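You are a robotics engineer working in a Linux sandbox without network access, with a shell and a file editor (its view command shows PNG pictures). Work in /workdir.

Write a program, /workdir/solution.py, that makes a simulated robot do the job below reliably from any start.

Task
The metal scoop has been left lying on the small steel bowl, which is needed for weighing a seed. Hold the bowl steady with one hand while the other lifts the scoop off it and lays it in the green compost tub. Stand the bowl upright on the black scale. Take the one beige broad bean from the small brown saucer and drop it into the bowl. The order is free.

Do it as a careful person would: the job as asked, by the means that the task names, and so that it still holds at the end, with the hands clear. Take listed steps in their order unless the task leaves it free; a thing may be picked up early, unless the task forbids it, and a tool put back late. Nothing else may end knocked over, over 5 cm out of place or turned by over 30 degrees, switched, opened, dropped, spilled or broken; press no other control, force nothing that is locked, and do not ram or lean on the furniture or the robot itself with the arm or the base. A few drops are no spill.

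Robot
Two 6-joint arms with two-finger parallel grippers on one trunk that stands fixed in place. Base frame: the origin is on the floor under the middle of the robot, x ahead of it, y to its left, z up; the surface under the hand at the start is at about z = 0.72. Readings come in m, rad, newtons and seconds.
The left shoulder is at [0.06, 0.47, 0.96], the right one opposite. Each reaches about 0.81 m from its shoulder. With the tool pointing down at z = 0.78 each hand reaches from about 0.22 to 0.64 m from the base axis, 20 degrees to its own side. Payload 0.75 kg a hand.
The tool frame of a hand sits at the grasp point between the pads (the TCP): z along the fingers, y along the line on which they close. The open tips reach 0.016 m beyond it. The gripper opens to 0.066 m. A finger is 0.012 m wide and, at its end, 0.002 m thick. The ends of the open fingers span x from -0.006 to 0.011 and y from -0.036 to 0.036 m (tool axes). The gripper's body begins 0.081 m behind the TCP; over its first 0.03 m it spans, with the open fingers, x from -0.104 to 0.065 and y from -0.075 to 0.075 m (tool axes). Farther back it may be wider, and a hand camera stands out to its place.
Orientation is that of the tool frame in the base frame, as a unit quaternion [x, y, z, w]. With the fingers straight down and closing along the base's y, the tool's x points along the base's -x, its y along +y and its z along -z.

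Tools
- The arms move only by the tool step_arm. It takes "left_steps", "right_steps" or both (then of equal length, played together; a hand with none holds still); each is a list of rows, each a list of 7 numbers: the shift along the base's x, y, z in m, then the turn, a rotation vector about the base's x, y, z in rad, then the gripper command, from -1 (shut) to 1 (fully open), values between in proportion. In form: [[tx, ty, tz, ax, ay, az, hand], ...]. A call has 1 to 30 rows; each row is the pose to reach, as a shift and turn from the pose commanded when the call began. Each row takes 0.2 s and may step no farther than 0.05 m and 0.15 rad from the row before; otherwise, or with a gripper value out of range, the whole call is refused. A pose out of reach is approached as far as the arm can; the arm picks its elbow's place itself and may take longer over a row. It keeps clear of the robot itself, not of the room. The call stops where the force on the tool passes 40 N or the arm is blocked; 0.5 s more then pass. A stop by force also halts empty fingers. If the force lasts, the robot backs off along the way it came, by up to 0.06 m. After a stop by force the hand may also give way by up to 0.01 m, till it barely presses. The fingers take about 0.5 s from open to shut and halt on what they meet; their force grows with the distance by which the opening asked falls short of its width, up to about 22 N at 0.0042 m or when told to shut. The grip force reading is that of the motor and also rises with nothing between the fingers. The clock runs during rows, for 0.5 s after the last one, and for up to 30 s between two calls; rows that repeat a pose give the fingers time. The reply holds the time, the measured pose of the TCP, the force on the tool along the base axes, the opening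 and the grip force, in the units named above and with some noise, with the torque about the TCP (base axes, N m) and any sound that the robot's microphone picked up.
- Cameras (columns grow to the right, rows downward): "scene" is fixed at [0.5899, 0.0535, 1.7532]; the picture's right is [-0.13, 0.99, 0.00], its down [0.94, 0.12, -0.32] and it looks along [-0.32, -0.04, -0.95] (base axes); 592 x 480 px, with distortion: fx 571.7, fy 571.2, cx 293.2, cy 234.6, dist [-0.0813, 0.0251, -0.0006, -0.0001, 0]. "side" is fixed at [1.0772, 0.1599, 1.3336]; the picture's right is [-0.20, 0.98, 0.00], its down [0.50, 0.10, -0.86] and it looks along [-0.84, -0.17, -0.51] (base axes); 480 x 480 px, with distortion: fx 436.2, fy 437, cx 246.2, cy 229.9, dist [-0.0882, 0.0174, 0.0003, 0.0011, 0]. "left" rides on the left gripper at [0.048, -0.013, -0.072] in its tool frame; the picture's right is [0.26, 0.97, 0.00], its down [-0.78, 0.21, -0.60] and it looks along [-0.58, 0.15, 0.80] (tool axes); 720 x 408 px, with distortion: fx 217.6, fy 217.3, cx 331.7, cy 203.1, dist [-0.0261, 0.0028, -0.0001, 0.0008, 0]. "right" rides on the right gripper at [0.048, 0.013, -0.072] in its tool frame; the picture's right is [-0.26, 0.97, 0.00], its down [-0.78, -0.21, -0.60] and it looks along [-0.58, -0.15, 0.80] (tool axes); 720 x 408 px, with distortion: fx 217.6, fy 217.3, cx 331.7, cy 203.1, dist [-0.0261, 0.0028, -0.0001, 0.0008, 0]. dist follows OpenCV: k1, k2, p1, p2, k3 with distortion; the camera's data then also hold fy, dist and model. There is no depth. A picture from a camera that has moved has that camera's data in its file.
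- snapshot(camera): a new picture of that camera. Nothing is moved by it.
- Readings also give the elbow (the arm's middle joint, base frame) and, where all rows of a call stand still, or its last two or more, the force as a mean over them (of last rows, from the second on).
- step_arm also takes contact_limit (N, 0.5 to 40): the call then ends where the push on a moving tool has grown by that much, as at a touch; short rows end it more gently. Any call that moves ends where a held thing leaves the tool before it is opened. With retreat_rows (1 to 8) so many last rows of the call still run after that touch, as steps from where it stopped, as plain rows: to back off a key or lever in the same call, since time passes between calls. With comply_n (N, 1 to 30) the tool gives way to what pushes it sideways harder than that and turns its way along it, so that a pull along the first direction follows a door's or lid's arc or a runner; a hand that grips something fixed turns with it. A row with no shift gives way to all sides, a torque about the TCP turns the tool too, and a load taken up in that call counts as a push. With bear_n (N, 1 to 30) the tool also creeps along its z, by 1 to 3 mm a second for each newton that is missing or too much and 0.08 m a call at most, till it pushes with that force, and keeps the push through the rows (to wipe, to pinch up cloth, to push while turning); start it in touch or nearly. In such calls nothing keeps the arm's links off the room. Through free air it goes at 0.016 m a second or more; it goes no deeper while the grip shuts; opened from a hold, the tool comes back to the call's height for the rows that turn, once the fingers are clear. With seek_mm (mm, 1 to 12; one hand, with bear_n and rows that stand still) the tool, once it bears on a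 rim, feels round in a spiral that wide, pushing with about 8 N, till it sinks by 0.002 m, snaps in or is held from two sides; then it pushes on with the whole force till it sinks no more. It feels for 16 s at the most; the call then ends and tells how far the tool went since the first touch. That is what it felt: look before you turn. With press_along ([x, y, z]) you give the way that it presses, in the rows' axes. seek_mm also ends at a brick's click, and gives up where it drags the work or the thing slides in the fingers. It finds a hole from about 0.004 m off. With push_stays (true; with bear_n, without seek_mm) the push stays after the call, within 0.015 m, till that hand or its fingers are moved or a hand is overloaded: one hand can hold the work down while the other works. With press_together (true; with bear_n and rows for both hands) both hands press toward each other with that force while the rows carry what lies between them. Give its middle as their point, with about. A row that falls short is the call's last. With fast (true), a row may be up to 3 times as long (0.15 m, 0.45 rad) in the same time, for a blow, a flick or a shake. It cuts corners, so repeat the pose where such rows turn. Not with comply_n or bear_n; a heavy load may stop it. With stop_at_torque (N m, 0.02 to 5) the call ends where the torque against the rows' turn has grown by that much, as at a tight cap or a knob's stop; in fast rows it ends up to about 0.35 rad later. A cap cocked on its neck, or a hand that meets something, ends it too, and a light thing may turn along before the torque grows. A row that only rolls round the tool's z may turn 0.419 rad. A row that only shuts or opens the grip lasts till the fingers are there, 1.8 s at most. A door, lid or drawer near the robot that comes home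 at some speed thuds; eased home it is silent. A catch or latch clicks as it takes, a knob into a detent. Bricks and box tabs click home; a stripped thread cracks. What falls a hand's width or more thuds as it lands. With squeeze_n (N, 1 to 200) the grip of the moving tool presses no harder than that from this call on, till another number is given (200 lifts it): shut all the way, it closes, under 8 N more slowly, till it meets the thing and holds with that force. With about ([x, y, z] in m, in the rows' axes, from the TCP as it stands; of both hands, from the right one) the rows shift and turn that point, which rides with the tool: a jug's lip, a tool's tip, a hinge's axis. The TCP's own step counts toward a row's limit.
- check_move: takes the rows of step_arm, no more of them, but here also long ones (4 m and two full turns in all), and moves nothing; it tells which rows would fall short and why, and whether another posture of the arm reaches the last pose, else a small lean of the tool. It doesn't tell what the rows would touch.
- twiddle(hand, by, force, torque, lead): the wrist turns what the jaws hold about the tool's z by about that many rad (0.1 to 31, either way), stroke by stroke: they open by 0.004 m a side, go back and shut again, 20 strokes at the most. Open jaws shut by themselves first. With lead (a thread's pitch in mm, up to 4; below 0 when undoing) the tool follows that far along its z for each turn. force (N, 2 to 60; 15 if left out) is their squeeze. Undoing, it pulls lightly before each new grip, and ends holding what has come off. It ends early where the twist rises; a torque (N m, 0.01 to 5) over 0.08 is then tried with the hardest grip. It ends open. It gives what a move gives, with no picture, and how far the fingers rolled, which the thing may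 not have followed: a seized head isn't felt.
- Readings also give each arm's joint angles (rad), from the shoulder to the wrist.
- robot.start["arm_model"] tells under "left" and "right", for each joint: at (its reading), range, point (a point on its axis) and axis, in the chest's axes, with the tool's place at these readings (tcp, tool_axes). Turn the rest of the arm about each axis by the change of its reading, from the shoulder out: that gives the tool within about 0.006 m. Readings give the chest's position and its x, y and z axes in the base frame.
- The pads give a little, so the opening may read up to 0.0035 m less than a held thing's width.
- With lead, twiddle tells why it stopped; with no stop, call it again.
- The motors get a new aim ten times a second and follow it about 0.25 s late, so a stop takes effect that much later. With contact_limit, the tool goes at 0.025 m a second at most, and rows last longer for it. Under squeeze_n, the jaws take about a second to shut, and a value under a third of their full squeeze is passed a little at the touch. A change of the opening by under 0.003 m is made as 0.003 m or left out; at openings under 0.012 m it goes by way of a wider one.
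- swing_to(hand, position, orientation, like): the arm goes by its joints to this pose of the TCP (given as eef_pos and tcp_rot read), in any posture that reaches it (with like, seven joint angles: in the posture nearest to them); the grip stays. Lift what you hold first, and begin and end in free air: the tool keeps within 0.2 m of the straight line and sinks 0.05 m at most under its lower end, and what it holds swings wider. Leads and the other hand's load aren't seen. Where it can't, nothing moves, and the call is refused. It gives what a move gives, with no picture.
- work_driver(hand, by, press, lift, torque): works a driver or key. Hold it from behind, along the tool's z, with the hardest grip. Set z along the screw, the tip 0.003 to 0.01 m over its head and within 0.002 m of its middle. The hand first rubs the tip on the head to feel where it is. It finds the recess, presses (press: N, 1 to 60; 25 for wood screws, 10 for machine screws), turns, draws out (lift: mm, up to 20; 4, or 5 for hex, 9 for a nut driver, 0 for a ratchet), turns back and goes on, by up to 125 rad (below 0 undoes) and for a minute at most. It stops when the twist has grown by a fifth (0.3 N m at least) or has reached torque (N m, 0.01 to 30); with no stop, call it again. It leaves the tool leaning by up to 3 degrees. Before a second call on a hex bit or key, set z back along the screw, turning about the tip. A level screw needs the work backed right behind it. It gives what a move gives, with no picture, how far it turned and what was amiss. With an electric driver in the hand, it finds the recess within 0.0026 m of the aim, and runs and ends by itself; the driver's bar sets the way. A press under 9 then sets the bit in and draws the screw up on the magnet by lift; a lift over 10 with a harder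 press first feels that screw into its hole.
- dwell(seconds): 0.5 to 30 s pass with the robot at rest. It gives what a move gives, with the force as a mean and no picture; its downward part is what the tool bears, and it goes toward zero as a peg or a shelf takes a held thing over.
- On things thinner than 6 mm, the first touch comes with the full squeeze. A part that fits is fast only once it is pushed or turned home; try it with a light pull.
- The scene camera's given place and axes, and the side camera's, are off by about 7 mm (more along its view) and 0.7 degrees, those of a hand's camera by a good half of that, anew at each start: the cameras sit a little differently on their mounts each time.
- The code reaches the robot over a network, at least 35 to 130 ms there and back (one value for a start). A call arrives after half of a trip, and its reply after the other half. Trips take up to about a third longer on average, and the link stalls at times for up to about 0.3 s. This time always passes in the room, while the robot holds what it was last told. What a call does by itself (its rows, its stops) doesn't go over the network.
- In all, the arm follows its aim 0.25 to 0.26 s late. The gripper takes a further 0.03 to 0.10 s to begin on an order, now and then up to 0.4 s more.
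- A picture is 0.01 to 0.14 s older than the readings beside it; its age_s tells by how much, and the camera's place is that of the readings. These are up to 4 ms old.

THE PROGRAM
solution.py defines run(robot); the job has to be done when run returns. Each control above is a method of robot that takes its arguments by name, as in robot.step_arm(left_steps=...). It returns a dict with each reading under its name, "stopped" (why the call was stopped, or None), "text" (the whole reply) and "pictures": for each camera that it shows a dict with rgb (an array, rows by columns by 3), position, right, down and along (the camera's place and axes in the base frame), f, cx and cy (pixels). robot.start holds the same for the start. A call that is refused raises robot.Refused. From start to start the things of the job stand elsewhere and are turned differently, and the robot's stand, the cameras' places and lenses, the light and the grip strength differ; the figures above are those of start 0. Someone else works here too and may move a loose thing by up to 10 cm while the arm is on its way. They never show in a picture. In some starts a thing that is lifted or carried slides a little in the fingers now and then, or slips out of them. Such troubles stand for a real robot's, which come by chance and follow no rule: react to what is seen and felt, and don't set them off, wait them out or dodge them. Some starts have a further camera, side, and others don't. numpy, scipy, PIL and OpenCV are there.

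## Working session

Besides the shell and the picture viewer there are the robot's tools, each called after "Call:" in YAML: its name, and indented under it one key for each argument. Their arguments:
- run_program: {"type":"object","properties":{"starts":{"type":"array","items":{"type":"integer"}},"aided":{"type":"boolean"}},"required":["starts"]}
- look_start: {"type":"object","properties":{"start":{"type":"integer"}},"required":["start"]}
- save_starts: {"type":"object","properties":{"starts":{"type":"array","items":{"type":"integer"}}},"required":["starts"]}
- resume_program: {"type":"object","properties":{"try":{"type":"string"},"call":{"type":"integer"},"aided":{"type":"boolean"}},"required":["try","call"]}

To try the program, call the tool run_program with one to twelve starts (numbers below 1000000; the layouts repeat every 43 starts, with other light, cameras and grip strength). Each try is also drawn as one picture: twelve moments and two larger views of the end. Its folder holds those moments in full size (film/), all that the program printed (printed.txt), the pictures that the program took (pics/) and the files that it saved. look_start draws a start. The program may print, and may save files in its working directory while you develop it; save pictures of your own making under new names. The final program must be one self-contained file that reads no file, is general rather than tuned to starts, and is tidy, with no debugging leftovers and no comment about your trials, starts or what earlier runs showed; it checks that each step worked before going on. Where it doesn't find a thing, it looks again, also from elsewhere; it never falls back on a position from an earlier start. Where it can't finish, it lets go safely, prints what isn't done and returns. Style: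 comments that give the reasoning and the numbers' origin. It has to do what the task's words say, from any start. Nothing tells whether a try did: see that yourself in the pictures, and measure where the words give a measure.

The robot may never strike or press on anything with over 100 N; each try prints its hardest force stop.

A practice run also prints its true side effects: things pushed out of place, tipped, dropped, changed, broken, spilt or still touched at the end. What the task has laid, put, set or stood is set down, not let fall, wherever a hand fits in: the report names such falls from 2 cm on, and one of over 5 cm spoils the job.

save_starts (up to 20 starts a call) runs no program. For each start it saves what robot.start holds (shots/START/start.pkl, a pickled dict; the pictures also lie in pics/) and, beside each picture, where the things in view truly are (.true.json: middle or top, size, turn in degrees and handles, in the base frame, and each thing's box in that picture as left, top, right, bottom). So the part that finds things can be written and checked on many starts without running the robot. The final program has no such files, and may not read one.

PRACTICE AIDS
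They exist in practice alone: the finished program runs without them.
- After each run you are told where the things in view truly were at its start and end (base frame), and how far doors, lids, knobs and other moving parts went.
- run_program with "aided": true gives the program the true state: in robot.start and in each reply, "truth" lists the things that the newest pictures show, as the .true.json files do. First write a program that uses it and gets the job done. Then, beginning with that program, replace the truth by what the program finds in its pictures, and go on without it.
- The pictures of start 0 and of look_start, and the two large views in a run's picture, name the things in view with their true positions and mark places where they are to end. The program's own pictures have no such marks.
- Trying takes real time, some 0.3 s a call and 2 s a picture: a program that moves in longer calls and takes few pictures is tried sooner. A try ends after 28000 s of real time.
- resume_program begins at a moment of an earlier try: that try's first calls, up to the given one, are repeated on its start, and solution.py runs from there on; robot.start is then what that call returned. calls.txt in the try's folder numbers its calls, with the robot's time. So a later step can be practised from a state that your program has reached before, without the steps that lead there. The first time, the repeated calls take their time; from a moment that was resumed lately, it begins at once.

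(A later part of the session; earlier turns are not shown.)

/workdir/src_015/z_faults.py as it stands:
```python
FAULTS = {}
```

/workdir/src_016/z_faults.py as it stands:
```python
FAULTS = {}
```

```bash
cd /workdir; cat src/a_head.py src/b_arm.py src/c_shapes.py
```

```text
"""Clear the scoop off the bowl, stand the bowl on the scale and put the bean into it.

The right hand pinches the bowl's rim and keeps it while the left hand pinches the
scoop's side wall, lifts the scoop off and lays it in the tub. The right hand then
carries the bowl to the scale and fetches the bean.

Lengths are in metres and angles in degrees unless a name says otherwise.
"""
import cv2
import numpy as np
from scipy.spatial.transform import Rotation

UP = np.array([0.0, 0.0, 1.0])
BENCH = 0.72            # height of the bench top
FREE_X = 0.18, 0.58     # its free strip, from the robot's deck to the plant crates


class Trouble(Exception):
    """A step that did not work; the text says what was seen or felt."""


# ---------------------------------------------------------------- geometry

def unit(v):
    v = np.asarray(v, float)
    return v / np.linalg.norm(v, axis=-1, keepdims=True)


def turn(rotvec):
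    return Rotation.from_rotvec(rotvec).as_matrix()


def rotvec(matrix):
    return Rotation.from_matrix(matrix).as_rotvec()


def about_z(angle):
    return turn(UP * np.radians(angle))


def heading(azimuth):
    """The level unit vector at this angle from the base's x."""
    return about_z(azimuth)[:, 0]


def azimuth_of(v):
    return np.degrees(np.arctan2(v[1], v[0]))


def wrap(angle, period=360.0):
    return (angle + period / 2) % period - period / 2


def tilt_of(R):
    return np.degrees(np.arccos(min(R[2, 2], 1.0)))


class Place:
    """Where a thing is: the origin and the axes of its own frame."""

    def __init__(self, p, R):
        self.p, self.R = np.asarray(p, float), R

    @property
    def yaw(self):
        return azimuth_of(self.R[:, 0])

    def of(self, points):
        """Points of this frame in the frame that it stands in."""
        return self.p + np.asarray(points, float) @ self.R.T

    def __matmul__(self, inner):
        return Place(self.of(inner.p), self.R @ inner.R)

    def inverse(self):
        return Place(-self.p @ self.R, self.R.T)

    def moved(self, shift):
        return Place(self.p + shift, self.R)

    def back(self, distance):
        """A hand's pose, drawn back along its fingers."""
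        return self.moved(-distance * self.R[:, 2])


def tool_frame(fingers, camera_side):
    """Tool axes with z along `fingers` and x, the camera's side, nearest to `camera_side`."""
    z = unit(fingers)
    x = unit(camera_side - z * (z @ camera_side))
    return np.column_stack([x, np.cross(z, x), z])


def leaning(azimuth, lean, camera_azimuth):
    """A hand that points down, its wrist tipped by `lean` toward `azimuth`."""
    back = UP * np.cos(np.radians(lean)) + heading(azimuth) * np.sin(np.radians(lean))
    return tool_frame(-back, heading(camera_azimuth))


def astride(outward, slope, lean):
    """A hand astride a wall that flares toward `outward` by `slope`.

    The wrist is tipped along the wall by `lean`, toward the camera's side.
    """
    along = np.cross(UP, outward)
    slope, lean = np.radians([slope, lean])
    wall = UP * np.cos(slope) + outward * np.sin(slope)
    return tool_frame(-(wall * np.cos(lean) + along * np.sin(lean)), along)



# ---------------------------------------------------------------- moving an arm

OPEN = 0.066                            # widest opening of the fingers
TIPS = np.array([0.0034, 0.0, 0.016])   # the middle of the fingertips, in the tool's axes
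JOINTS = [0, 1, 3, 4, 5, 6]             # the third of the seven listed joints is fixed


class Arm:
    """One arm, moved along straight lines with its joints' friction made up for.

    A moving joint trails its command: at the shoulder by 1 to 2 cm at the fingertips. The
    lag has four parts: a constant, the sag under the arm's weight, the friction, and the
    friction that this weight adds. Each joint is commanded ahead of its path by that lag,
    and the four parts are learnt from every move (a Kalman filter for each joint).
    """

    # The parts (rad, and rad per metre of lever) from waist to wrist, as to-and-fro
    # moves measure them, and how far they may be off.
    LAG = np.array([[0, 0, 0.002, 0], [0, 0, 0.005, 0.035], [0, 0, 0.001, 0.03],
                    [0, 0, 0.001, 0.03], [0, 0, 0.002, 0.03], [0, 0, 0.002, 0]], float)
    LAG_DOUBT = np.array([0.02, 0.03, 0.002, 0.008])

    def __init__(self, robot, side):
        self.robot, self.side = robot, side
        start = robot.start
        model = start["arm_model"][side]
        chest, axes = np.array(start["chest position"]), np.array(start["chest axes"])
        self.rest = np.array(model["at"])[JOINTS]
        self.limits = np.array(model["range"])[JOINTS]
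        self.points = chest + np.array(model["point"])[JOINTS] @ axes
        self.axes = unit(np.array(model["axis"])[JOINTS] @ axes)
        self.rest_p = chest + np.array(model["tcp"]) @ axes
        self.rest_R = Rotation.from_matrix((np.array(model["tool_axes"]) @ axes).T).as_matrix()
        self.shoulder = self.points[1]
        self.sense(start)
        self.aim = self.pose                # the pose last commanded
        self.opening = OPEN
        self.way = np.zeros(6)              # the way that each joint last turned
        self.lag = self.LAG.copy()
        self.doubt = np.array([np.diag(self.LAG_DOUBT ** 2)] * 6)

    def sense(self, reply):
        def reading(name):
            return np.array(reply[f"{self.side}_{name}"], float)
        self.pose = Place(reading("eef_pos"), Rotation.from_quat(reading("tcp_rot")).as_matrix())
        self.gap, self.elbow = float(reading("finger_gap")), reading("elbow")
        # The joint readings are coarser than the tool's, so they only seed the angles.
        seed = reading("joint angles")[JOINTS]
        self.q = self.inverse(self.pose, seed, margin=-1.0)
        if self.q is None:
            self.q = seed

    def forward(self, q):
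        """The tool's pose and the Jacobian at these joint angles."""
        R, shift = np.eye(3), np.zeros(3)
        axes, points = [], []
        for axis, point, step in zip(self.axes, self.points, turn(self.axes * (q - self.rest)[:, None])):
            axes.append(R @ axis)
            points.append(R @ point + shift)
            shift = shift + R @ (point - step @ point)
            R = R @ step
        p = R @ self.rest_p + shift
        return Place(p, R @ self.rest_R), np.hstack([np.cross(axes, p - np.array(points)), axes]).T

    def inverse(self, pose, seed, margin=0.06):
        """The joint angles near `seed` for a pose, or None if it is out of their range."""
        q = np.array(seed)
        for _ in range(40):
            at, jacobian = self.forward(q)
            miss = np.r_[pose.p - at.p, rotvec(pose.R @ at.R.T)]
            if np.abs(miss).max() < 2e-5:
                inside = (q > self.limits[:, 0] + margin) & (q < self.limits[:, 1] - margin)
                return q if inside.all() else None
            step = jacobian.T @ np.linalg.solve(jacobian @ jacobian.T + 1e-6 * np.eye(6), miss)
            q += step / max(1.0, np.abs(step).max() / 0.3)
        return None

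    def line(self, pose, speed=0.15, q=None):
        """Joint angles, row by row, along the straight line to a pose; None if it has a gap.

        The line starts and ends slowly, since a joint that arrives fast coasts on.
        """
        q = self.q if q is None else q
        start = self.forward(q)[0]
        shift, swing = pose.p - start.p, rotvec(pose.R @ start.R.T)
        seconds = 1.5 * max(np.linalg.norm(shift) / speed, np.linalg.norm(swing) / 0.5)
        path = []
        for share in (1 - np.cos(np.linspace(0, np.pi, int(seconds / 0.2) + 3)[1:])) / 2:
            before, q = q, self.inverse(Place(start.p + shift * share, turn(swing * share) @ start.R), q)
            if q is None or np.abs(q - before).max() > 0.6:
                return None
            path.append(q)
        return path

    def lag_terms(self, q):
        """What the lag's four parts are multiplied by. The weight acts 12 cm behind the TCP."""
        pose, jacobian = self.forward(q)
        lever = jacobian[2] - np.cross(jacobian[3:].T, 0.12 * pose.R[:, 2])[:, 2]
        return np.column_stack([np.ones(6), lever, self.way, self.way * np.abs(lever)])

    def command_for(self, q):
        return self.forward(q + (self.lag_terms(q) * self.lag).sum(1))[0]

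    def play(self, path, learn=True):
        """Follow a path of joint angles."""
        poses, start, peak = [self.aim], self.q, self.q
        for q in path:
            # A joint changes its way only for more than 1 mrad: half a millimetre at most.
            turns = (np.abs(q - peak) > 0.001) & ((q - peak) * self.way <= 0)
            self.way = np.where(turns, np.sign(q - peak), self.way)
            peak = np.where((q - peak) * self.way > 0, q, peak)
            last, pose = poses[-1], self.command_for(q)
            shift, swing = pose.p - last.p, rotvec(pose.R @ last.R.T)
            # A row may step by 0.05 m and 0.15 rad, and a call has 30 rows.
            rows = int(max(np.linalg.norm(shift) / 0.048, np.linalg.norm(swing) / 0.145)) + 1
            poses += [Place(last.p + shift * k / rows, turn(swing * k / rows) @ last.R) for k in range(1, rows + 1)]
        poses = poses[1:] + [poses[-1]]
        for first in range(0, len(poses), 30):
            self.send(poses[first:first + 30])
        # The constant drifts by about 8 mrad for each radian that the arm travels.
        self.doubt[:, 0, 0] += (0.008 * np.linalg.norm(self.q - start)) ** 2 + 0.0005 ** 2
        if learn:
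            terms = self.lag_terms(path[-1])
            LEARN(self, path[-1], terms)
            spread = np.einsum("jab,jb->ja", self.doubt, terms)
            gain = spread / ((spread * terms).sum(1, keepdims=True) + 0.001 ** 2)
            self.lag += gain * (path[-1] - self.q)[:, None]
            self.doubt -= gain[:, :, None] * spread[:, None, :]

    def rows(self, poses):
        hand = 2 * self.opening / OPEN - 1
        steps = [[*(pose.p - self.aim.p).tolist(), *rotvec(pose.R @ self.aim.R.T).tolist(), float(hand)] for pose in poses]
        return {f"{self.side}_steps": steps}

    def send(self, poses, **options):
        reply = self.robot.step_arm(**self.rows(poses), **options)
        self.sense(reply)
        self.aim = poses[-1]
        TEXT(self, reply)
        # Friction and sag leave the tool 3 cm off its command at most. Beyond that, or after
        # a stop, the robot has given up the command and holds the pose that it got to.
        if reply["stopped"] or np.linalg.norm(self.aim.p - self.pose.p) > 0.06:
            self.aim = self.pose
            self.doubt[:, 0, 0] += 0.02 ** 2
            raise Trouble(f"the {self.side} arm was stopped: {reply['stopped'] or 'it fell short'}")

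    def clear_at(self, poses):
        """Whether the arm gets through these poses without meeting the robot itself."""
        return "fall short" not in self.robot.check_move(**self.rows(poses))["text"]

    def go(self, pose, speed=0.15, learn=True):
        """Go straight to a pose."""
        path = self.line(pose, speed)
        if path is None:
            raise Trouble(f"the {self.side} hand does not reach {np.round(pose.p, 2)}")
        self.play(path, learn)
        MOVE(self, pose)

    def feel(self, pose, way, distance, step, give):
        """Go on from a pose in short steps. Returns whether something held the hand back.

        The arm is soft, about 2 N a millimetre, and its force reading is mostly friction.
        So a touch shows best as the tool falling behind: by `give` within two steps, or by
        twice that in all. In free air it loses 2 mm in two steps at the most.
        """
        lags = [max((pose.p - self.pose.p) @ way, 0.0)] * 2
        for depth in np.linspace(0, distance, int(distance / step + 0.5) + 1)[1:]:
            q = self.inverse(pose.moved(way * depth), self.q)
            if q is None:
                raise Trouble(f"the {self.side} hand is at the end of its reach")
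            self.play([q], learn=False)
            lags.append((pose.p - self.pose.p) @ way + depth)
            LOWER(self, depth, lags[-1])
            pressed = lags[-1] - max(lags[-3], 0.0)
            if pressed > give or lags[-1] - max(min(lags), 0.0) > 2 * give:
                self.send([self.aim.moved(-way * max(pressed - 0.001, 0.0))] * 2)
                return True
        return False

    def lower(self, pose, distance):
        """Go down from a pose until something bears the hand. Returns whether anything did."""
        return self.feel(pose, -UP, distance, 0.002, 0.0028)

    def rest_a_while(self):
        """Hold still, for fresh readings."""
        self.send([self.aim])

    def grip(self, opening, squeeze=200):
        """Set the fingers and give them time; 200 N stands for no limit on the squeeze."""
        self.opening = opening
        self.send([self.aim] * 6, squeeze_n=squeeze)

# ---------------------------------------------------------------- shapes

class Shape:
    """A thing as convex parts, the uppermost first; a part is (corner points, colour).

    `colour` is what the thing is first sought by and `top` the height at which that shows
    from above. `period` is the turn after which it looks the same (0: any turn). A `floor`
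    is a part that is seen through the last one. `sure` is the least quality of a fit that
    counts: about two thirds of what the true outline gets.
    """

    def __init__(self, name, colour, top, period, sure, parts, floor=None, hollow=False):
        self.name, self.colour, self.top, self.period, self.sure = name, colour, top, period, sure
        self.parts, self.floor, self.hollow = parts + ([floor] if floor else []), floor, hollow
        self.corners = np.vstack([corners for corners, _ in parts])
        self.radius = np.linalg.norm(self.corners[:, :2], axis=1).max()
        self.colours = sorted({colour for _, colour in self.parts})


def oval(a, b, z, count=48):
    t = np.linspace(0, 2 * np.pi, count, endpoint=False)
    return np.column_stack([a * np.cos(t), b * np.sin(t), np.full(count, z)])


def rounded(length, width, corner, z):
    ring = oval(corner, corner, z, 20) @ about_z(9).T
    return ring + np.sign(ring) * [length / 2 - corner, width / 2 - corner, 0]


def box(xs, ys, zs):
    return np.array([[x, y, z] for x in xs for y in ys for z in zs], float)


def padded(points, margin):
    return (np.asarray(points)[:, None] + unit(box((-1, 1), (-1, 1), (-1, 1))) * margin).reshape(-1, 3)


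def trough(stations):
    """The scoop's half-round body, from stations (x, half width, z of the rim)."""
    t = np.linspace(-np.pi / 2, np.pi / 2, 15)
    floors = np.interp([x for x, _, _ in stations], [0.075, 0.11], [-0.0205, -0.0138])
    return np.vstack([np.column_stack([np.full(t.size, x), half * np.sin(t), rim + (floor - rim) * np.cos(t)])
                      for (x, half, rim), floor in zip(stations, floors)])


def rod(stations):
    """A round bar along x, from stations (x, radius, z of its axis)."""
    return np.vstack([oval(r, r, x, 12)[:, [2, 0, 1]] + UP * z for x, r, z in stations])


# The sizes are measured on the things. Each frame stands on the thing's support, but the
# scoop's: that lies at the middle of its length and height, with x toward its mouth.
BOWL_RADIUS, BOWL_HEIGHT, BOWL_FLOOR, BOWL_SLOPE = 0.0545, 0.046, 0.002, 19.0
SCALE_HEIGHT = 0.018
PAN = np.array([0.018, 0.0, SCALE_HEIGHT])      # the pan's middle, away from the display
ON_PAN = 0.025                                  # this far from it, the bowl's foot is still 2 cm inside the edge
TUB_HEIGHT, COMPOST = 0.09, 0.022
TUB_INSIDE = np.array([0.107, 0.077])           # half its length and width just above the compost
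SAUCER_FLOOR = 0.004

TROUGH = trough([(-0.0202, 0.035, 0.0144), (0.015, 0.0369, 0.0153), (0.05, 0.0374, 0.014), (0.075, 0.0362, 0.0087),
                 (0.093, 0.0329, 0.0), (0.104, 0.0208, -0.0095), (0.11, 0.005, -0.0128)])
NECK = rod([(-0.0202, 0.006, 0.0055), (-0.045, 0.006, 0.006)])
HANDLE = rod([(-0.045, 0.006, 0.006), (-0.07, 0.0097, 0.005), (-0.0995, 0.0104, 0.0065),
              (-0.106, 0.0076, 0.007), (-0.109, 0.001, 0.0075)])
# On the bowl the scoop rests with its mouth raised by 9 degrees, rolled by 13 to its left.
ON_BOWL = Place([-0.0095, -0.0023, 0.058], about_z(2) @ turn([0, -np.radians(9), 0]) @ turn([-np.radians(12.7), 0, 0]))
RIM, FLOOR = oval(BOWL_RADIUS, BOWL_RADIUS, BOWL_HEIGHT), oval(0.0385, 0.0385, BOWL_FLOOR)
BEAN_BODY = np.vstack([oval(0.012 * r, 0.0075 * r, z, 24) for r, z in ((0.6, 0.0007), (1, 0.0035), (0.6, 0.0063))])

SCOOP = Shape("scoop", "steel", 0.006, 360, 0.5, [(part, "steel") for part in (TROUGH, HANDLE, NECK)])
STACK = Shape("bowl with the scoop", "grey", 0.064, 360, 0.385,
              [(ON_BOWL.of(part), "grey") for part in (TROUGH, HANDLE, NECK)] + [(RIM, "grey")])
BOWL = Shape("bowl", "grey", BOWL_HEIGHT, 0, 0.42, [(RIM, "grey")], floor=(FLOOR, "light"))
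SCALE = Shape("scale", "grey", SCALE_HEIGHT, 360, 0.55,
              [(box((-0.1, -0.074), (-0.031, 0.031), (SCALE_HEIGHT,)), "light"),
               (np.vstack([rounded(0.22, 0.17, 0.018, z) for z in (0.004, SCALE_HEIGHT)]), "grey")])
TUB = Shape("tub", "green", TUB_HEIGHT, 180, 0.55,
            [(np.vstack([rounded(0.244, 0.184, 0.02, TUB_HEIGHT), rounded(0.244, 0.184, 0.02, 0.083),
                         rounded(0.205, 0.145, 0.015, 0.0)]), "green")], hollow=True)
SAUCER = Shape("saucer", "red", 0.021, 0, 0.48, [(np.vstack([oval(0.0495, 0.0495, 0.02), oval(0.03, 0.03, 0.0)]), "red")])
BEAN = Shape("bean", "beige", 0.0035, 180, 0.38, [(BEAN_BODY, "beige")])
# On the dark compost it is lightness that tells the steel.
LIGHT_SCOOP = Shape("scoop", "light", 0.006, 360, 0.62, [(part, "light") for part in (TROUGH, HANDLE, NECK)])
# Beige tells the bean from the saucer and the bowl, but from the wood only its yellow does.
STRAY_BEAN = Shape("bean", "yellow", 0.0035, 180, 0.38, [(BEAN_BODY, "yellow")])
# Steel on the black scale hardly differs in colour, but the bowl's floor mirrors the roof light.
BOWL_ON_SCALE = Shape("bowl", "light", BOWL_FLOOR, 0, 0.45, [(RIM, "light")], floor=(FLOOR, "light"))

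# A finger in the tool's axes, y from its pad outward, measured in the hand cameras'
# pictures: the outline of its end, then its blade and its root as convex parts.
FINGER_END = np.array([[12.2, 10.35, -4], [8.6, 0.2, 16], [-1.7, 0.06, 16], [-15.5, 3.7, -24]]) / 1000
FINGER_PARTS = [np.array([[9, 0, 16], [-2, 0, 16], [19, 5, -39], [19, 25, -39], [16, 21, -25],
                          [-16, 21, -25], [-24, 6, -55], [-24, 25, -55]]) / 1000,
                np.vstack([box((-24, 19), (5, 25), (-39,)), box((28,), (6, 25), (-47, -55)),
                           box((-24, 20), (7, 30), (-70,))]) / 1000]
# The rest of the gripper, within its given bounds: the fingers' rail and what stands across it.
HAND_PARTS = [box((-0.028, 0.028), (-0.075, 0.075), (-0.111, -0.081)), box((-0.104, 0.065), (-0.03, 0.03), (-0.2, -0.081))]

# The front of the robot's deck, which overhangs the bench.
DECK = box((FREE_X[0] - 0.1, FREE_X[0]), (-0.6, 0.6), (0.773, 0.833))


def finger(points, gap, side):
    return (points + [0, gap / 2, 0]) * [1, side, 1]
```

```bash
cd /workdir; cat src/d_view.py src/e_hand.py
```

```text
# ---------------------------------------------------------------- seeing

# The steps, in pixels, by which a large outline is fitted: from far off and from nearby.
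LADDERS = [(12.0, 6.0, 3.0, 1.5), (6.0, 3.0, 1.5)]


def ramp(value, low, high):
    return np.clip((value - low) / (high - low), 0.0, 1.0)


def search(score, start, spread, rounds, count):
    """Climb a rough score: draw many tries and move the cloud to the best eighth."""
    draws = np.random.default_rng(0)
    mean, cloud = np.array(start, float), np.diag(np.square(spread))
    for _ in range(rounds):
        tries = draws.multivariate_normal(mean, cloud, count)
        tries[0] = mean
        best = tries[np.argsort(-score(tries))[:count // 8]] - mean
        mean, cloud = mean + best.mean(0), 0.3 * cloud + 0.7 * best.T @ best / len(best)
    return mean


def silhouette(points, eye):
    """The closed outline of a convex part as seen from `eye`, and the outward normals
    of the planes through the eye and its edges."""
    rays = unit(points - eye)
    mid = unit(rays.max(0) + rays.min(0))
    flat = rays @ tool_frame(mid, np.roll(mid, 1) + [0.3, -0.7, 0.1])
    order = cv2.convexHull((flat[:, :2] / flat[:, 2:].clip(0.02) * 1e4).astype(np.float32), returnPoints=False)
    ring = points[np.append(order, order[0])]
    normals = unit(np.cross(ring[:-1] - eye, ring[1:] - eye))
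    return ring, normals * -np.sign(normals @ unit(rays.mean(0)))[:, None]


def behind(normals, rays):
    return (rays @ normals.T < 0).all(-1)


def merit(fit, sight, doubt):
    """The score of each try. A hidden probe counts as a middling one, so that nothing is gained by hiding."""
    return (fit * sight + 0.3 * (1 - sight)).mean(1) - 0.015 * doubt


class Sighting(Place):
    """A thing's place as fitted to a picture, with the camera's tip that goes with it.

    `quality` is how well the outline's visible share, `sight`, fits the picture.
    """

    def __init__(self, p, R, tip, score, fit, sight):
        super().__init__(p, R)
        self.tip, self.score = tip, score
        self.quality, self.sight = (fit * sight).sum() / (sight.sum() + 1), sight.mean()


class View:
    """A picture with its camera, and what each pixel's colour speaks for."""

    def __init__(self, picture):
        self.rgb = picture["rgb"].astype(np.float32)
        self.eye = np.array(picture["position"], float)
        self.axes = Rotation.from_matrix([picture["right"], picture["down"], picture["along"]]).as_matrix()
        self.focus = np.array([picture["f"], picture.get("fy", picture["f"])])
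        self.centre = np.array([picture["cx"], picture["cy"]])
        self.bend = picture.get("dist", [0.0, 0.0])[:2]     # the other terms make under 0.5 px
        self.seen = np.ones(self.rgb.shape[:2], np.float32)
        # The point about which the camera may be tipped, by how much it is thought to be
        # (rad, about x and y), and how far that and its height may be off.
        self.pivot, self.tip, self.tip_doubt, self.height_doubt = self.eye, np.zeros(2), 0.002, 0.012
        self.colours = self.classify()
        self.blurred = {}

    def classify(self):
        """Each colour class from 0 to 1, and lightness, judged against the bench's wood.

        The wood fills much of any picture and takes the same colour cast as the rest.
        In logarithms of colour ratios, steel is 0.3 or more bluer than it, the tub 0.2
        greener, the saucer 0.35 redder and the bean 0.03 to 0.09 yellower.
        """
        rgb = cv2.GaussianBlur(self.rgb, (0, 0), 0.7)
        r, g, b = np.log(rgb + 15).transpose(2, 0, 1)
        blue, green = b - r, g - r
        wood = (rgb[..., 0] > 90) & (rgb[..., 0] < 245) & (blue < -0.2) & (green < -0.03) & (green > 0.6 * blue)
        tone = [np.median(v[wood]) for v in (blue, green, g)] if wood.mean() > 0.01 else [-0.45, -0.19, 5.0]
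        blue, green, light = blue - tone[0], green - tone[1], g - tone[2]
        # Where red is burnt out, wood looks pale and the saucer shows only by its lack of green.
        burnt = ramp(rgb[..., 0], 238, 252) * ramp(rgb[..., 0] - rgb[..., 2], 3, 15)
        leafy = ramp(green - 0.45 * blue, 0.08, 0.18) * (1 - burnt)
        red = np.maximum(ramp(-green, 0.15, 0.35) * ramp(0.45 * blue - green, 0.08, 0.2),
                         burnt * ramp(-green, 0.0, 0.12))
        # Steel that mirrors the bench is brown, but much darker than it.
        grey = np.maximum(ramp(blue, 0.08, 0.3), ramp(-light, 0.65, 1.0)) * (1 - leafy) * (1 - red) * (1 - burnt)
        beige = (1 - red) * ramp(-blue, -0.25, -0.1)
        yellow = ramp(green - 0.45 * blue, -0.015, 0.045) * ramp(light, -1.0, -0.6) * ramp(-blue, -0.2, -0.05)
        # Steel is lighter than compost and the scale, which are grey too, and white where it glints.
        steel = np.maximum(grey * ramp(light, -1.75, -1.25), ramp(self.rgb.min(2), 205, 235))
        return {"grey": grey, "steel": steel, "green": leafy, "red": red, "beige": beige, "yellow": yellow,
                "light": 1.5 * light}

    def pixels(self, points):
        local = (points - self.eye) @ self.axes.T
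        flat = local[..., :2] / local[..., 2:].clip(1e-4)
        r2 = (flat ** 2).sum(-1, keepdims=True).clip(0, 6)
        return flat * (1 + self.bend[0] * r2 + self.bend[1] * r2 ** 2) * self.focus + self.centre

    def sample(self, image, points):
        at = self.pixels(points).clip(-9, 2000).astype(np.float32)
        return cv2.remap(image, at[..., 0], at[..., 1], cv2.INTER_LINEAR)

    def hide(self, parts):
        """Leave out what lies behind these convex parts (points in the base frame)."""
        height, width = self.seen.shape
        bent = (np.dstack(np.meshgrid(np.arange(0.5, width, 2), np.arange(0.5, height, 2))) - self.centre) / self.focus
        flat = bent
        for _ in range(4):
            r2 = (flat ** 2).sum(-1, keepdims=True)
            flat = bent / (1 + self.bend[0] * r2 + self.bend[1] * r2 ** 2)
        rays = np.dstack([flat, np.ones(flat.shape[:2])]) @ self.axes
        hidden = np.any([behind(silhouette(part, self.eye)[1], rays) for part in parts], axis=0)
        self.seen *= 1 - cv2.dilate(cv2.resize(hidden.astype(np.float32), (width, height)), np.ones((5, 5)))
        self.blurred = {}

    def layers(self, colours, blur):
        """Red, green, blue, the seen share and the classes of these colours, blurred."""
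        key = (*colours, blur)
        if key not in self.blurred:
            stack = np.dstack([self.rgb, self.seen] + [self.colours[colour] for colour in colours])
            self.blurred[key] = cv2.GaussianBlur(stack.astype(np.float32), (0, 0), blur)
        return self.blurred[key]

    def as_seen(self, points, tip):
        """Where points seem to be if the camera is tipped by `tip` about its pivot."""
        return self.pivot + (points - self.pivot) @ turn([*tip, 0]).T

    def probes(self, shape, place, offset):
        """Pairs of points `offset` pixels inside and outside the outline, and each pair's layer."""
        eye = place.inverse().of(self.eye)
        points, normals, channels, covers = [], [], [], []
        for part in shape.parts:
            ring, planes = silhouette(part[0], eye)
            rays = unit(ring - eye)
            run = np.r_[0, np.cumsum(np.linalg.norm(np.diff(rays, axis=0), axis=1))]
            at = np.arange(0, run[-1], min(shape.radius / np.linalg.norm(eye) / 16, 0.035))
            nearness = np.interp(at, run, 1 / np.linalg.norm(ring - eye, axis=1))
            spots = eye + np.column_stack([np.interp(at, run, rays[:, k]) for k in range(3)]) / nearness[:, None]
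            free = np.ones(len(at), bool)
            for cover in covers:
                free &= behind(cover, spots - eye) == (part is shape.floor)
            points.append(spots[free])
            normals.append(planes[np.searchsorted(run, at, "right") - 1][free])
            channels.append(np.full(free.sum(), 4 + shape.colours.index(part[1])))
            covers.append(planes)
        points, normals = np.vstack(points), np.vstack(normals)
        step = normals * np.linalg.norm(points - eye, axis=1, keepdims=True) * offset / self.focus[0]
        return np.vstack([points - step, points + step]), np.concatenate(channels)

    def agreement(self, layers, points, channels):
        """For each probe: how well it fits (up to 1), and how far it is in sight."""
        inner, outer = np.split(self.sample(layers, points), 2, axis=-2)
        change = inner - outer
        level = (inner[..., :3].sum(-1) + outer[..., :3].sum(-1)) / 6
        contrast = np.linalg.norm(change[..., :3], axis=-1) / (level + 40)
        fit = 0.5 * contrast / (contrast + 0.25) + 0.5 * change[:, np.arange(len(channels)), channels].clip(-1, 1)
        return fit, ramp(np.minimum(inner[..., 3], outer[..., 3]), 0.6, 0.95)

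    def refine(self, shape, place, offsets, anchor=None):
        """Fit a shape's outline to the picture, from coarse to fine, starting at `place`.

        Sought are the thing's place and turn and how the camera is tipped. The thing is
        expected at the height of `place`, give or take the camera's doubt, and within about
        2 cm and 5 degrees of `anchor`: that keeps a half-seen outline from sliding along itself.
        """
        state = np.r_[self.as_seen(place.p, self.tip), 0.0, self.tip]
        pixel = np.linalg.norm(place.p - self.eye) / self.focus[0]

        def poses(tries):
            tipped = turn(np.column_stack([tries[:, 4:], np.zeros(len(tries))]))
            level = self.pivot + np.einsum("nji,nj->ni", tipped, tries[:, :3] - self.pivot)
            return level, tipped @ turn(tries[:, 3:4] * UP) @ place.R

        def score(tries):
            level, axes = poses(tries)
            fit, sight = self.agreement(layers, tries[:, None, :3] + points @ axes.transpose(0, 2, 1), channels)
            doubt = ((level[:, 2] - place.p[2]) / self.height_doubt) ** 2
            doubt += (((tries[:, 4:] - self.tip) / self.tip_doubt) ** 2).sum(1)
            if anchor is not None:
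                doubt += (((level - anchor.p)[:, :2] / 0.02) ** 2).sum(1) + (tries[:, 3] / 0.08) ** 2
            return merit(fit, sight, doubt)

        for offset in offsets:
            layers = self.layers(shape.colours, 0.5 * offset)
            points, channels = self.probes(shape, Place(state[:3], poses(state[None])[1][0]), offset)
            slack = 1.3 * offset * pixel
            swing = slack / shape.radius
            spread = [slack, slack, min(2 * slack, self.height_doubt), swing if shape.period else 1e-6,
                      *[min(1.5 * swing, self.tip_doubt)] * 2]
            state = search(score, state, spread, 7, 160)
        level, axes = poses(state[None])
        fit, sight = self.agreement(layers, state[None, None, :3] + points @ axes.transpose(0, 2, 1), channels)
        return Sighting(level[0], turn(state[3] * UP) @ place.R, state[4:], score(state[None])[0], fit, sight)

    def candidates(self, shape, near, reach, count=3):
        """Likely places within `reach` of `near`: the shape's plan is slid and turned over
        the picture as it would look from straight above."""
        cell = min(0.004, shape.radius / 8)
        half, band = int(shape.radius / cell) + 5, 3
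        steps = np.arange(-int(reach / cell) - half, int(reach / cell) + half + 1) * cell
        xs, ys = np.meshgrid(near[0] + steps, near[1] + steps)
        plane = self.as_seen(np.dstack([xs, ys, np.full(xs.shape, near[2] + shape.top)]), self.tip)
        layers = self.sample(self.layers([shape.colour], 1.0), plane)
        plan = ((layers[..., 4] - {"light": 0.0, "yellow": 0.2}.get(shape.colour, 0.5)) * layers[..., 3]).astype(np.float32)
        yaws = np.arange(0, shape.period, np.degrees(2.5 * cell / shape.radius)) if shape.period else [0.0]
        disc = cv2.getStructuringElement(cv2.MORPH_ELLIPSE, (2 * band + 1,) * 2)
        matches = []
        for yaw in yaws:
            body = np.zeros((2 * half + 1,) * 2, np.uint8)
            for corners, colour in [shape.floor] if shape.top == BOWL_FLOOR else shape.parts:
                spots = (corners @ about_z(yaw).T)[:, :2] / cell + half
                cv2.fillConvexPoly(body, cv2.convexHull(np.round(spots * 8).astype(np.int32)), 1, shift=3)
            around = cv2.dilate(body, disc) - body
            if shape.hollow:
                around += cv2.erode(body, disc, iterations=4)
                body -= cv2.erode(body, disc)
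            stencil = body / body.sum() - around / around.sum()
            matches.append(cv2.matchTemplate(plan, stencil.astype(np.float32), cv2.TM_CCORR))
        matches = np.array(matches)
        xs, ys = xs[half:-half, half:-half], ys[half:-half, half:-half]
        matches[:, (np.hypot(xs - near[0], ys - near[1]) > reach) | (xs < FREE_X[0]) | (xs > FREE_X[1])] = -9
        places = []
        for _ in range(count):
            k, i, j = np.unravel_index(matches.argmax(), matches.shape)
            places.append(Place([xs[i, j], ys[i, j], near[2]], about_z(yaws[k])))
            alike = np.abs(wrap(np.array(yaws) - yaws[k], shape.period or 360)) < 25
            matches[alike[:, None, None] & (np.hypot(xs - xs[i, j], ys - ys[i, j]) < 0.4 * shape.radius)] = -9
        return places

    def best(self, shape, starts, anchor=None):
        """The best fit from these starts. A large outline is also tried from far off."""
        size = shape.radius * self.focus[0] / np.linalg.norm(starts[0].p - self.eye)
        ladders = LADDERS if size > 60 else [(3.0, 1.5)] if size > 12 else [(1.5, 1.0)]
        fits = [self.refine(shape, start, offsets, anchor) for start in starts for offsets in ladders]
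        return max(fits, key=lambda fit: fit.score)

    def find(self, shape, guess, reach):
        """The best place for a shape within `reach` of a guess, at the guess's height."""
        starts = self.candidates(shape, guess.p, reach)
        tilt = about_z(-guess.yaw) @ guess.R
        return self.best(shape, [Place(start.p, start.R @ tilt) for start in starts] + [guess, Place(starts[0].p, guess.R)])

    def track(self, shape, last):
        """The place of a thing that was seen before: near there, unless it fits clearly better elsewhere."""
        near = self.best(shape, [last], last)
        other = self.best(shape, self.candidates(shape, last.p, 0.13, 2))
        return other if other.score > near.score + 0.03 else near

    def fit_slanted(self, shape, start, doubt, offsets):
        """Fit a thing that may lie at any slant, with the camera's tip taken as known.

        `doubt` is how far its place (three values) and its turn (three, rad) may be off `start`.
        """
        def places(tries):
            return start.p + tries[:, :3], turn(tries[:, 3:]) @ start.R

        def agreement(tries):
            p, R = places(tries)
            return self.agreement(layers, self.as_seen(p[:, None] + points @ R.transpose(0, 2, 1), self.tip), channels)

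        def score(tries):
            return merit(*agreement(tries), ((tries / doubt) ** 2).sum(1))

        state = np.zeros(6)
        for offset in offsets:
            layers = self.layers(shape.colours, 0.5 * offset)
            (p,), (R,) = places(state[None])
            points, channels = self.probes(shape, Place(self.as_seen(p, self.tip), turn([*self.tip, 0]) @ R), offset)
            slack = 1.3 * offset * np.linalg.norm(p - self.eye) / self.focus[0]
            spread = slack * np.array([1, 1, 2, 2, 2, 1]) / np.repeat([1, shape.radius], 3)
            state = search(score, state, np.minimum(spread, doubt), 7, 160)
        (p,), (R,) = places(state[None])
        return Sighting(p, R, self.tip, score(state[None])[0], *agreement(state[None]))

    def settle(self, tip, height_doubt):
        """Take this picture's tip as known from a larger thing in it, and its heights nearly so."""
        self.tip, self.tip_doubt, self.height_doubt = tip, 0.002, height_doubt


# ---------------------------------------------------------------- a hand with its camera

LOOKING = leaning(0, 0, 180)    # straight down with the camera behind, so that it looks ahead
SIDEWAYS = leaning(0, 0, -90)   # with the camera on the right, which keeps the gripper's long side off the deck
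REACH = 0.575                   # shoulder to wrist, 3 cm short of a straight arm: there the force reading runs away
EMPTY = 0.0004                  # shut on nothing the gap reads 0, on sheet steel 0.8 mm or more
ROOMY_X = 0.256                 # from here on the gripper clears the deck with its fingertips on the bench
CLEAR = 0.89                    # with the TCP this high, the hand passes over tub and crates


class Hand(Arm):
    """An arm with the camera on its gripper.

    The hand truly lies up to 2 cm and 6 degrees off its reading, and the camera some
    millimetres off its given place. So the camera's place is found from the fingertips in
    its pictures, and the hand is only ever aimed by what its own camera has seen nearby.
    """

    def __init__(self, robot, side):
        super().__init__(robot, side)
        self.sign = 1 if side == "left" else -1
        self.shift, self.records = np.zeros(3), []      # the camera's error, in the tool's axes
        self.tip = np.zeros(2)                          # how far the reading is tipped (rad)
        self.load, self.hold = None, None               # the held shape and its place in the hand
        self.taken = None                               # the pose in which it was taken
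        self.calibrate(robot.start["pictures"][side])

    def calibrate(self, picture):
        """Fit the camera's place to the outline of the fingers' ends in the last pictures.

        The black fingers show only against the bench, so several backgrounds are needed.
        """
        view = View(picture)
        view.eye, view.axes = self.pose.inverse().of(view.eye), view.axes @ self.pose.R
        spots, normals = [], []
        for side in (1, -1):
            corners = finger(FINGER_END, self.gap, side)
            for a, b, count in zip(corners, corners[1:], (10, 6, 12)):
                spots.append(a + (b - a) * np.linspace(0.12, 0.88, count)[:, None])
                normals.append(side * np.cross(unit(spots[-1] - view.eye), unit(b - a)))
        spots = np.vstack(spots)
        pixel = unit(np.vstack(normals)) * np.linalg.norm(spots - view.eye, axis=1, keepdims=True) / view.focus[0]
        self.records = self.records[-7:] + [(view, spots, pixel)]

        def score(shifts):
            total = 0.0
            for (view, spots, pixel), grey in zip(self.records, greys):
                inside, outside = (view.sample(grey, spots + way * offset * pixel - shifts[:, None]) for way in (-1, 1))
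                total = total + np.tanh((outside - inside) / (inside + outside + 30) * 3).mean(1)
            return total / len(greys)

        self.shift = np.zeros(3)
        for offset, spread, count in ((8.0, 0.007, 600), (3.0, 0.002, 200), (1.2, 0.0007, 120)):
            greys = [cv2.GaussianBlur(view.rgb.mean(2), (0, 0), 0.55 * offset) for view, _, _ in self.records]
            self.shift = search(score, self.shift, [spread] * 3, 6, count)
        CALIB(self, score)

    def fingers(self):
        return [self.pose.of(finger(part, self.gap, side)) for part in FINGER_PARTS for side in (1, -1)]

    def carried(self):
        return [padded((self.pose @ self.hold).of(corners), 0.004) for corners, _ in self.load.parts] if self.load else []

    def bulk(self):
        """Convex parts that enclose the whole arm, as others see it; its links are 8 cm thick."""
        wrist = self.pose.back(0.2).p
        links = [padded([wrist, self.elbow], 0.06), padded([self.elbow, self.shoulder], 0.06)]
        return self.fingers() + [padded(self.pose.of(part), 0.01) for part in HAND_PARTS] + links + self.carried()

    def look(self, past_load=True):
        """A new picture, with the fingers and, if need be, the load left out."""
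        picture = self.robot.snapshot(camera=self.side)["pictures"][self.side]
        if self.gap > 0.012 and not self.load:
            self.calibrate(picture)
        view = View(picture)
        view.eye = view.eye + self.pose.R @ self.shift
        view.pivot, view.tip, view.tip_doubt = self.pose.p, self.tip, 0.06
        view.hide(self.fingers() + [view.as_seen(DECK, self.tip)] + (self.carried() if past_load else []))
        LOOK(self, picture, view)
        return view

    def look_over(self, point):
        """A picture from 30 cm above the bench, with a point in its middle."""
        self.withdraw()
        self.opening = OPEN
        self.go(self.nearest(Place([point[0] - 0.05, point[1], 1.02], LOOKING)), 0.2)
        return self.look()

    def hover(self, point):
        """Go to 12 cm over a point for a closer look, but keep the open fingers off the deck."""
        self.withdraw()
        self.opening = OPEN
        self.go(self.nearest(self.as_read(Place([max(point[0], ROOMY_X), point[1], point[2] + 0.12], SIDEWAYS))))

    def enter(self, pose):
        """Feel along the fingers up to a pose. Returns whether they met something on the way."""
        distance = (pose.p - self.pose.p) @ pose.R[:, 2]
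        return self.feel(pose.back(distance), pose.R[:, 2], distance, 0.005, 0.004)

    def take(self, shape, hold, squeeze=200):
        STEP('at ' + shape.name, self)
        self.grip(0, squeeze)
        if self.gap < EMPTY:
            raise Trouble(f"the fingers shut beside the {shape.name}")
        self.load, self.hold, self.taken = shape, hold, self.pose
        STEP('held ' + shape.name, self)

    def check_grip(self):
        if self.gap < EMPTY:
            raise Trouble(f"the {self.load.name} is not between the fingers")

    def check_hold(self):
        """Measure how the load sits in the fingers; it may have slid or swung about them."""
        doubt = np.array([0.02, 0.02, 0.008, 0.15, 0.15, 0.01])
        view = self.look(past_load=False)
        found = view.fit_slanted(self.load, self.true_pose() @ self.hold, doubt, (6.0, 3.0, 1.5))
        FOUND(self.load, found)
        if found.quality > self.load.sure:
            self.hold = self.true_pose().inverse() @ found

    def release(self, opening):
        self.check_grip()
        self.load = None
        self.grip(opening)

    def let_go(self):
        """Set a load down where it was taken from or, failing that, right where it is; then park."""
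        if self.load:
            if np.linalg.norm(self.pose.p - self.taken.p) > 0.015:
                try:
                    self.carry(self.nearest(self.taken.moved(UP * 0.1)))
                    self.go(self.taken.moved(UP * 0.012), 0.06)
                except Trouble as trouble:
                    print(f"let_go: {trouble}")
                self.lower(self.pose, self.pose.p[2] - BENCH)
            self.load = None
            self.grip(self.gap + 0.017)
        self.park()

    def as_read(self, pose):
        """What the readings are to be when the hand truly has this pose."""
        return Place(pose.p, turn([*self.tip, 0]) @ pose.R)

    def true_pose(self):
        return Place(self.pose.p, turn([*-self.tip, 0]) @ self.pose.R)

    def overreach(self, pose):
        return np.linalg.norm(pose.back(0.2).p - self.shoulder) - REACH

    def first_fit(self, postures, pose_for):
        """The first of these postures whose pose is in easy reach from 12 cm off, and 6 mm clear of the deck."""
        for posture in postures:
            pose = self.as_read(pose_for(posture))
            there = self.overreach(pose) < 0 and self.line(pose.back(0.12))
            path = there and self.line(pose, q=there[-1])
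            nearer = pose.moved([-0.006, 0, 0])
            # A wrist that is straighter than 0.25 rad has to spin for every small step.
            if path and path[-1][4] > 0.25 and self.clear_at([nearer.back(0.12), nearer]):
                return posture
        raise Trouble(f"the {self.side} hand finds no posture for {np.round(pose.p, 2)}")

    def nearest(self, pose):
        """The pose, drawn toward the shoulder until the arm gets there."""
        inward = unit((self.shoulder - pose.p) * [1, 1, 0])
        for distance in np.arange(0, 0.4, 0.02):
            near = pose.moved(inward * distance)
            if self.overreach(near) < 0.005 and self.line(near):
                return near
        raise Trouble(f"the {self.side} hand does not get near {np.round(pose.p, 2)}")

    def carry(self, pose):
        """Take the load to a pose: up first, then across, and only then turned and down."""
        load, goal = self.pose @ self.hold, pose @ self.hold
        rise = UP * max(goal.p[2] - load.p[2], 0.0)
        across = (goal.p - load.p) * [1, 1, 0]
        if rise[2] > 0.01:
            self.go(self.pose.moved(rise), 0.08)
        if np.linalg.norm(across) > 0.1 and self.line(self.pose.moved(across / 2)):
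            self.go(self.pose.moved(across / 2), 0.12)
            STEP('midway ' + self.load.name, self)
        self.go(pose, 0.1)
        self.check_grip()

    def withdraw(self):
        """Out along the fingers and up, to above everything on the bench."""
        if self.pose.p[2] < CLEAR - 0.01:
            self.go(self.pose.back(0.04), 0.06)
            self.go(self.nearest(self.pose.moved(UP * max(CLEAR - self.pose.p[2], 0.0))))

    def park(self):
        """To the hand's own side, out of the other arm's and the fixed cameras' way."""
        self.withdraw()
        self.opening = OPEN
        rest = Place([0.29, 0.35 * self.sign, 1.05], LOOKING)
        if np.linalg.norm(rest.p - self.pose.p) > 0.03:
            self.go(rest, 0.25)
```

```bash
cd /workdir; cat src/z_debug.py src/z_faults.py src/z_tubs.py build.sh; cat dev/seg.py dev/show.py dev/ed.py; ls runs/019_start9
```

```text
import pickle, time
np.set_printoptions(precision=1, suppress=True, linewidth=220)
LOG, LAST, TRUE, LEARNT, JOB, OUT = [], {}, {}, [], [], []
_print = print
FAULT = []
def say(*a):
    OUT.append(' '.join(str(x) for x in a))
def _truth(reply):
    t = reply.get('truth')
    if t: TRUE.update({x['name']: x for x in (t['things'] if isinstance(t, dict) else t)})
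def BEGIN(job):
    JOB.append(job); robot = job.robot; snap = robot.snapshot; _truth(robot.start)
    t = TRUE.get('compost tub')
    if t: FAULT.extend(FAULTS.get(min(TUBS, key=lambda s: np.linalg.norm(np.array(TUBS[s]) - t['centre'])), []))
    LAST.update({k: v for k, v in robot.start.items() if k not in ('pictures', 'text', 'truth')})
    class R:
        def __getattr__(s, k): return getattr(robot, k)
        def snapshot(s, camera):
            r = snap(camera=camera); _truth(r); LAST['t'] = r.get('t', LAST['t']); return r
    job.robot = job.left.robot = job.right.robot = R()
def END(job):
    for l in LOG: l['pic'] = dict(l['pic'], rgb=cv2.imencode('.png', l['pic']['rgb'])[1])
    pickle.dump(dict(log=LOG, learnt=LEARNT), open('log.pkl', 'wb'))
    open('out.txt', 'w').write('\n'.join(OUT) + '\n')
def TEXT(arm, reply):
    LAST.update({k: v for k, v in reply.items() if k not in ('pictures', 'text', 'truth')})
    extra = [l for l in reply['text'].split('\n') if not l.startswith(('left', 'right', 'chest', 't:'))]
    if extra or reply['stopped']: say('   TEXT', reply['stopped'], extra)
def LEARN(arm, q, terms):
    LEARNT.append(dict(side=arm.side, q=q, got=arm.q.copy(), terms=terms, lag=(terms * arm.lag).sum(1) + q - arm.q, model=arm.lag.copy(), stops=arm.doubt[:, 0, 0].copy()))
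def MOVE(arm, pose):
    say(f"  {arm.side[0]} t={LAST['t']:.0f} to", pose.p * 1000, 'err', (arm.pose.p - pose.p) * 1000, 'deg', np.degrees(rotvec(arm.pose.R @ pose.R.T)), 'way', arm.way.astype(int), 'q', np.round(arm.q, 2).tolist(), 'Fz', LAST[arm.side + '_force'][2], 'gap', round(arm.gap * 1000, 1))
def LOWER(arm, depth, behind):
    OUT[-1] += ('' if OUT[-1].endswith('N') else '\n    feel') + f" {depth*1000:.0f}:{behind*1000:.1f}/{LAST[arm.side + '_force'][2]:.0f}N"
def CALIB(hand, score):
    hand.cq = score(hand.shift[None])[0]
def LOOK(hand, picture, view, tag='look'):
    e = dict(tag=tag, cam=hand if isinstance(hand, str) else hand.side, pic=picture, read=dict(LAST), truth=dict(TRUE), fits=[],
             state=dict(eye=view.eye, pivot=view.pivot, tip=view.tip, tip_doubt=view.tip_doubt, seen=np.packbits(view.seen > .5)))
    if not isinstance(hand, str): e.update(hold=hand.hold and (hand.hold.p, hand.hold.R), shift=hand.shift, pose=(hand.pose.p, hand.pose.R))
    LOG.append(e)
    say(f" [{len(LOG)-1}] {tag} {e['cam']}" + ('' if isinstance(hand, str) else f" shift {hand.shift*1000} cq {hand.cq:.2f}"))
NAMES = {'bowl with the scoop': 'weighing dish', 'bowl': 'weighing dish', 'scoop': 'compost scoop', 'scale': 'seed scale', 'tub': 'compost tub', 'saucer': 'bean saucer', 'bean': 'broad bean seed'}
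def FOUND(shape, f):
    name = [k for k, v in globals().items() if v is shape][0]
    LOG[-1]['fits'].append(dict(shape=name, p=f.p, R=f.R, tip=f.tip, quality=f.quality, sight=f.sight))
    t = TRUE.get(NAMES[shape.name]); o = ''
    if t: o = f"off {(f.p - [*t['centre'][:2], t['foot_top_z'][0]]) * 1000} trueyaw {t['yaw']}"
    say(f"     {name} {f.p*1000} yaw {f.yaw:.0f} tip {np.degrees(f.tip)} q {f.quality:.2f} s {f.sight:.2f} {o}")
def STEP(tag, hand):
    for f in list(FAULT):
        if f[0] == tag:
            FAULT.remove(f); say('FAULT', f); _print('FAULT', f)
            if f[1] == 'drop':
                if len(f) > 2: hand.go(hand.pose.moved(np.array(f[2])))
                hand.grip(hand.gap + 0.03); hand.grip(0); raise Trouble('injected slip')
            else:
                job = JOB[0]; P = job.places[f[1]]; mv = lambda P: Place(P.p + [*f[2][:2], 0], about_z(f[2][2]) @ P.R); job.places[f[1]] = mv(P)
                if f[1] == 'tub': job.tub_marks = {c: m and mv(m) for c, m in job.tub_marks.items()}
    if not TRUE: return say(' STEP', tag, 'gap', hand.gap)
    picture = hand.robot.snapshot(camera=hand.side)['pictures'][hand.side]
    view = View(picture); view.eye = view.eye + hand.pose.R @ hand.shift; view.pivot, view.tip, view.tip_doubt = hand.pose.p, hand.tip, 0.06; view.hide(hand.fingers())
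    LOOK(hand, picture, view, tag); o = f'     gap {hand.gap*1000:.1f}'
    for n in ('weighing dish', 'compost scoop', 'broad bean seed'):
        t = TRUE[n]; o += f" | {n.split()[1]} {np.array(t['centre'])*1000} y{t['yaw']:.0f} t{t['tilt']}"
    if hand.load:
        pl = hand.pose @ hand.hold; o += f" | thought {pl.p*1000} y{pl.yaw:.0f} pitch {np.degrees(np.arcsin((turn([*-hand.tip,0])@pl.R)[2,0])):.0f}"
    say(o)
def MISS(m): say('   miss', np.array(m) * (1 if isinstance(m, tuple) else 1000))
def TROUBLE(job, t):
    say('TROUBLE', t); job.overview('scene'); LOG[-1]['tag'] = 'trouble'
    if TRUE: say('     ' + ' | '.join(f"{n.split()[1]} {np.array(TRUE[n]['centre'])*1000} y{TRUE[n]['yaw']:.0f} t{TRUE[n]['tilt']}" for n in dict.fromkeys(NAMES.values()) if n in TRUE))
FAULTS = {4: [('scooplift', 'drop')], 7: [('midway scoop', 'drop')], 8: [('bowllift', 'drop'), ('beanlift', 'drop')], 9: [('midway bean', 'drop')],
          10: [('midway bowl', 'drop'), ('beanlift', 'drop', (0.08, 0.02, 0.02))]}
TUBS = {0: [0.35, 0.289, 0.765], 1: [0.407, 0.356, 0.765], 2: [0.337, 0.293, 0.765], 3: [0.361, 0.384, 0.765], 4: [0.358, 0.307, 0.765], 5: [0.334, 0.32, 0.765], 6: [0.355, 0.243, 0.765], 7: [0.384, 0.264, 0.765], 8: [0.338, 0.245, 0.765], 9: [0.358, 0.253, 0.765], 10: [0.336, 0.315, 0.765], 11: [0.327, 0.401, 0.765], 12: [0.313, 0.313, 0.765], 13: [0.359, 0.289, 0.765], 14: [0.3, 0.224, 0.765], 15: [0.372, 0.404, 0.765], 16: [0.371, 0.253, 0.765], 17: [0.347, 0.379, 0.765], 18: [0.327, 0.302, 0.765], 19: [0.383, 0.385, 0.765], 20: [0.262, 0.31, 0.77], 21: [0.387, 0.385, 0.765], 22: [0.335, 0.334, 0.765], 23: [0.395, 0.245, 0.765], 24: [0.4, 0.359, 0.765], 25: [0.347, 0.321, 0.765], 26: [0.336, 0.32, 0.765], 27: [0.304, 0.325, 0.765], 28: [0.361, 0.288, 0.765], 29: [0.29, 0.363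, 0.765], 30: [0.326, 0.339, 0.765], 31: [0.374, 0.254, 0.765]}
cd /workdir && cat src/a_head.py src/b_arm.py src/c_shapes.py src/d_view.py src/e_hand.py src/f_job.py src/z_debug.py src/z_tubs.py src/z_faults.py > solution.py && python -c "import ast;ast.parse(open('solution.py').read())" && wc solution.py
# seg.py RUN FROM TO [n]: compact log between two patterns
import sys,re
L=open(f'/workdir/runs/{sys.argv[1]}/out.txt').read().split('\n'); on=False; n=int(sys.argv[4]) if len(sys.argv)>4 else 99
for l in L:
    if re.search(sys.argv[2],l): on=True
    if on:
        l=re.sub(r' way \[.*?\]| shift \[.*|\| bean \[[^|]*' if 'bean' not in sys.argv[2] else r' way \[.*?\]| shift \[.*|\| scoop \[[^|]*','',l); l=re.sub(r' deg \[.*?\]|stopped in row |; the commanded.*|\(the read.*','',l); l=re.sub(r'\s+',' ',l).replace('[ ','[').replace('. ',' ').replace('.]',']')
        if l.startswith(' TEXT'): continue
        print(l[:170],end='' if re.match(r' \[\d+\]',l) else '\n'); n-=1
        if re.search(sys.argv[3],l) or n<=0: break
# show.py RUN:idx,idx,a-b,tag ... [z=0.66]
exec(open('/workdir/dev/lib.py').read())
ims=[];lab=[];z=.66;crop=None
for a in sys.argv[1:]:
    if a.startswith('z='): z=float(a[2:]); continue
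    if a.startswith('c='): crop=tuple(map(int,a[2:].split('x'))); continue
    run,w=a.split(':'); L=load(run)
    for x in w.split(','):
        if x.lstrip('-').isdigit(): I=[int(x)%len(L)]
        elif x[0].isdigit(): I=range(int(x.split('-')[0]),min(len(L),int(x.split('-')[1])+1))
        else: I=[i for i,l in enumerate(L) if l['tag']==x]
        for i in I:
            l=L[i]; ims.append(draw(view_of(l),fits_of(l),z,crop)); lab.append(f"{run[-7:]} {i} {l['tag']} "+' '.join(f"{f['quality']:.2f}" for f in l['fits']))
mont(ims,max(1,1450//max(i.shape[1] for i in ims)),'v/a.png',lab)
def edit(f,*pairs):
    f='/workdir/src/'+f; d=open(f).read()
    for a,b in zip(pairs[::2],pairs[1::2]):
        assert d.count(a)==1,(d.count(a),a)
        d=d.replace(a,b)
    open(f,'w').write(d)
def between(f,a,b,new):
    f='/workdir/src/'+f; d=open(f).read(); i=d.index(a); j=d.index(b,i+1) if b else len(d)
    open(f,'w').write(d[:i]+new+d[j:])
calls.txt
film
film.png
log.pkl
out.txt
pics
printed.txt
solution.py
```

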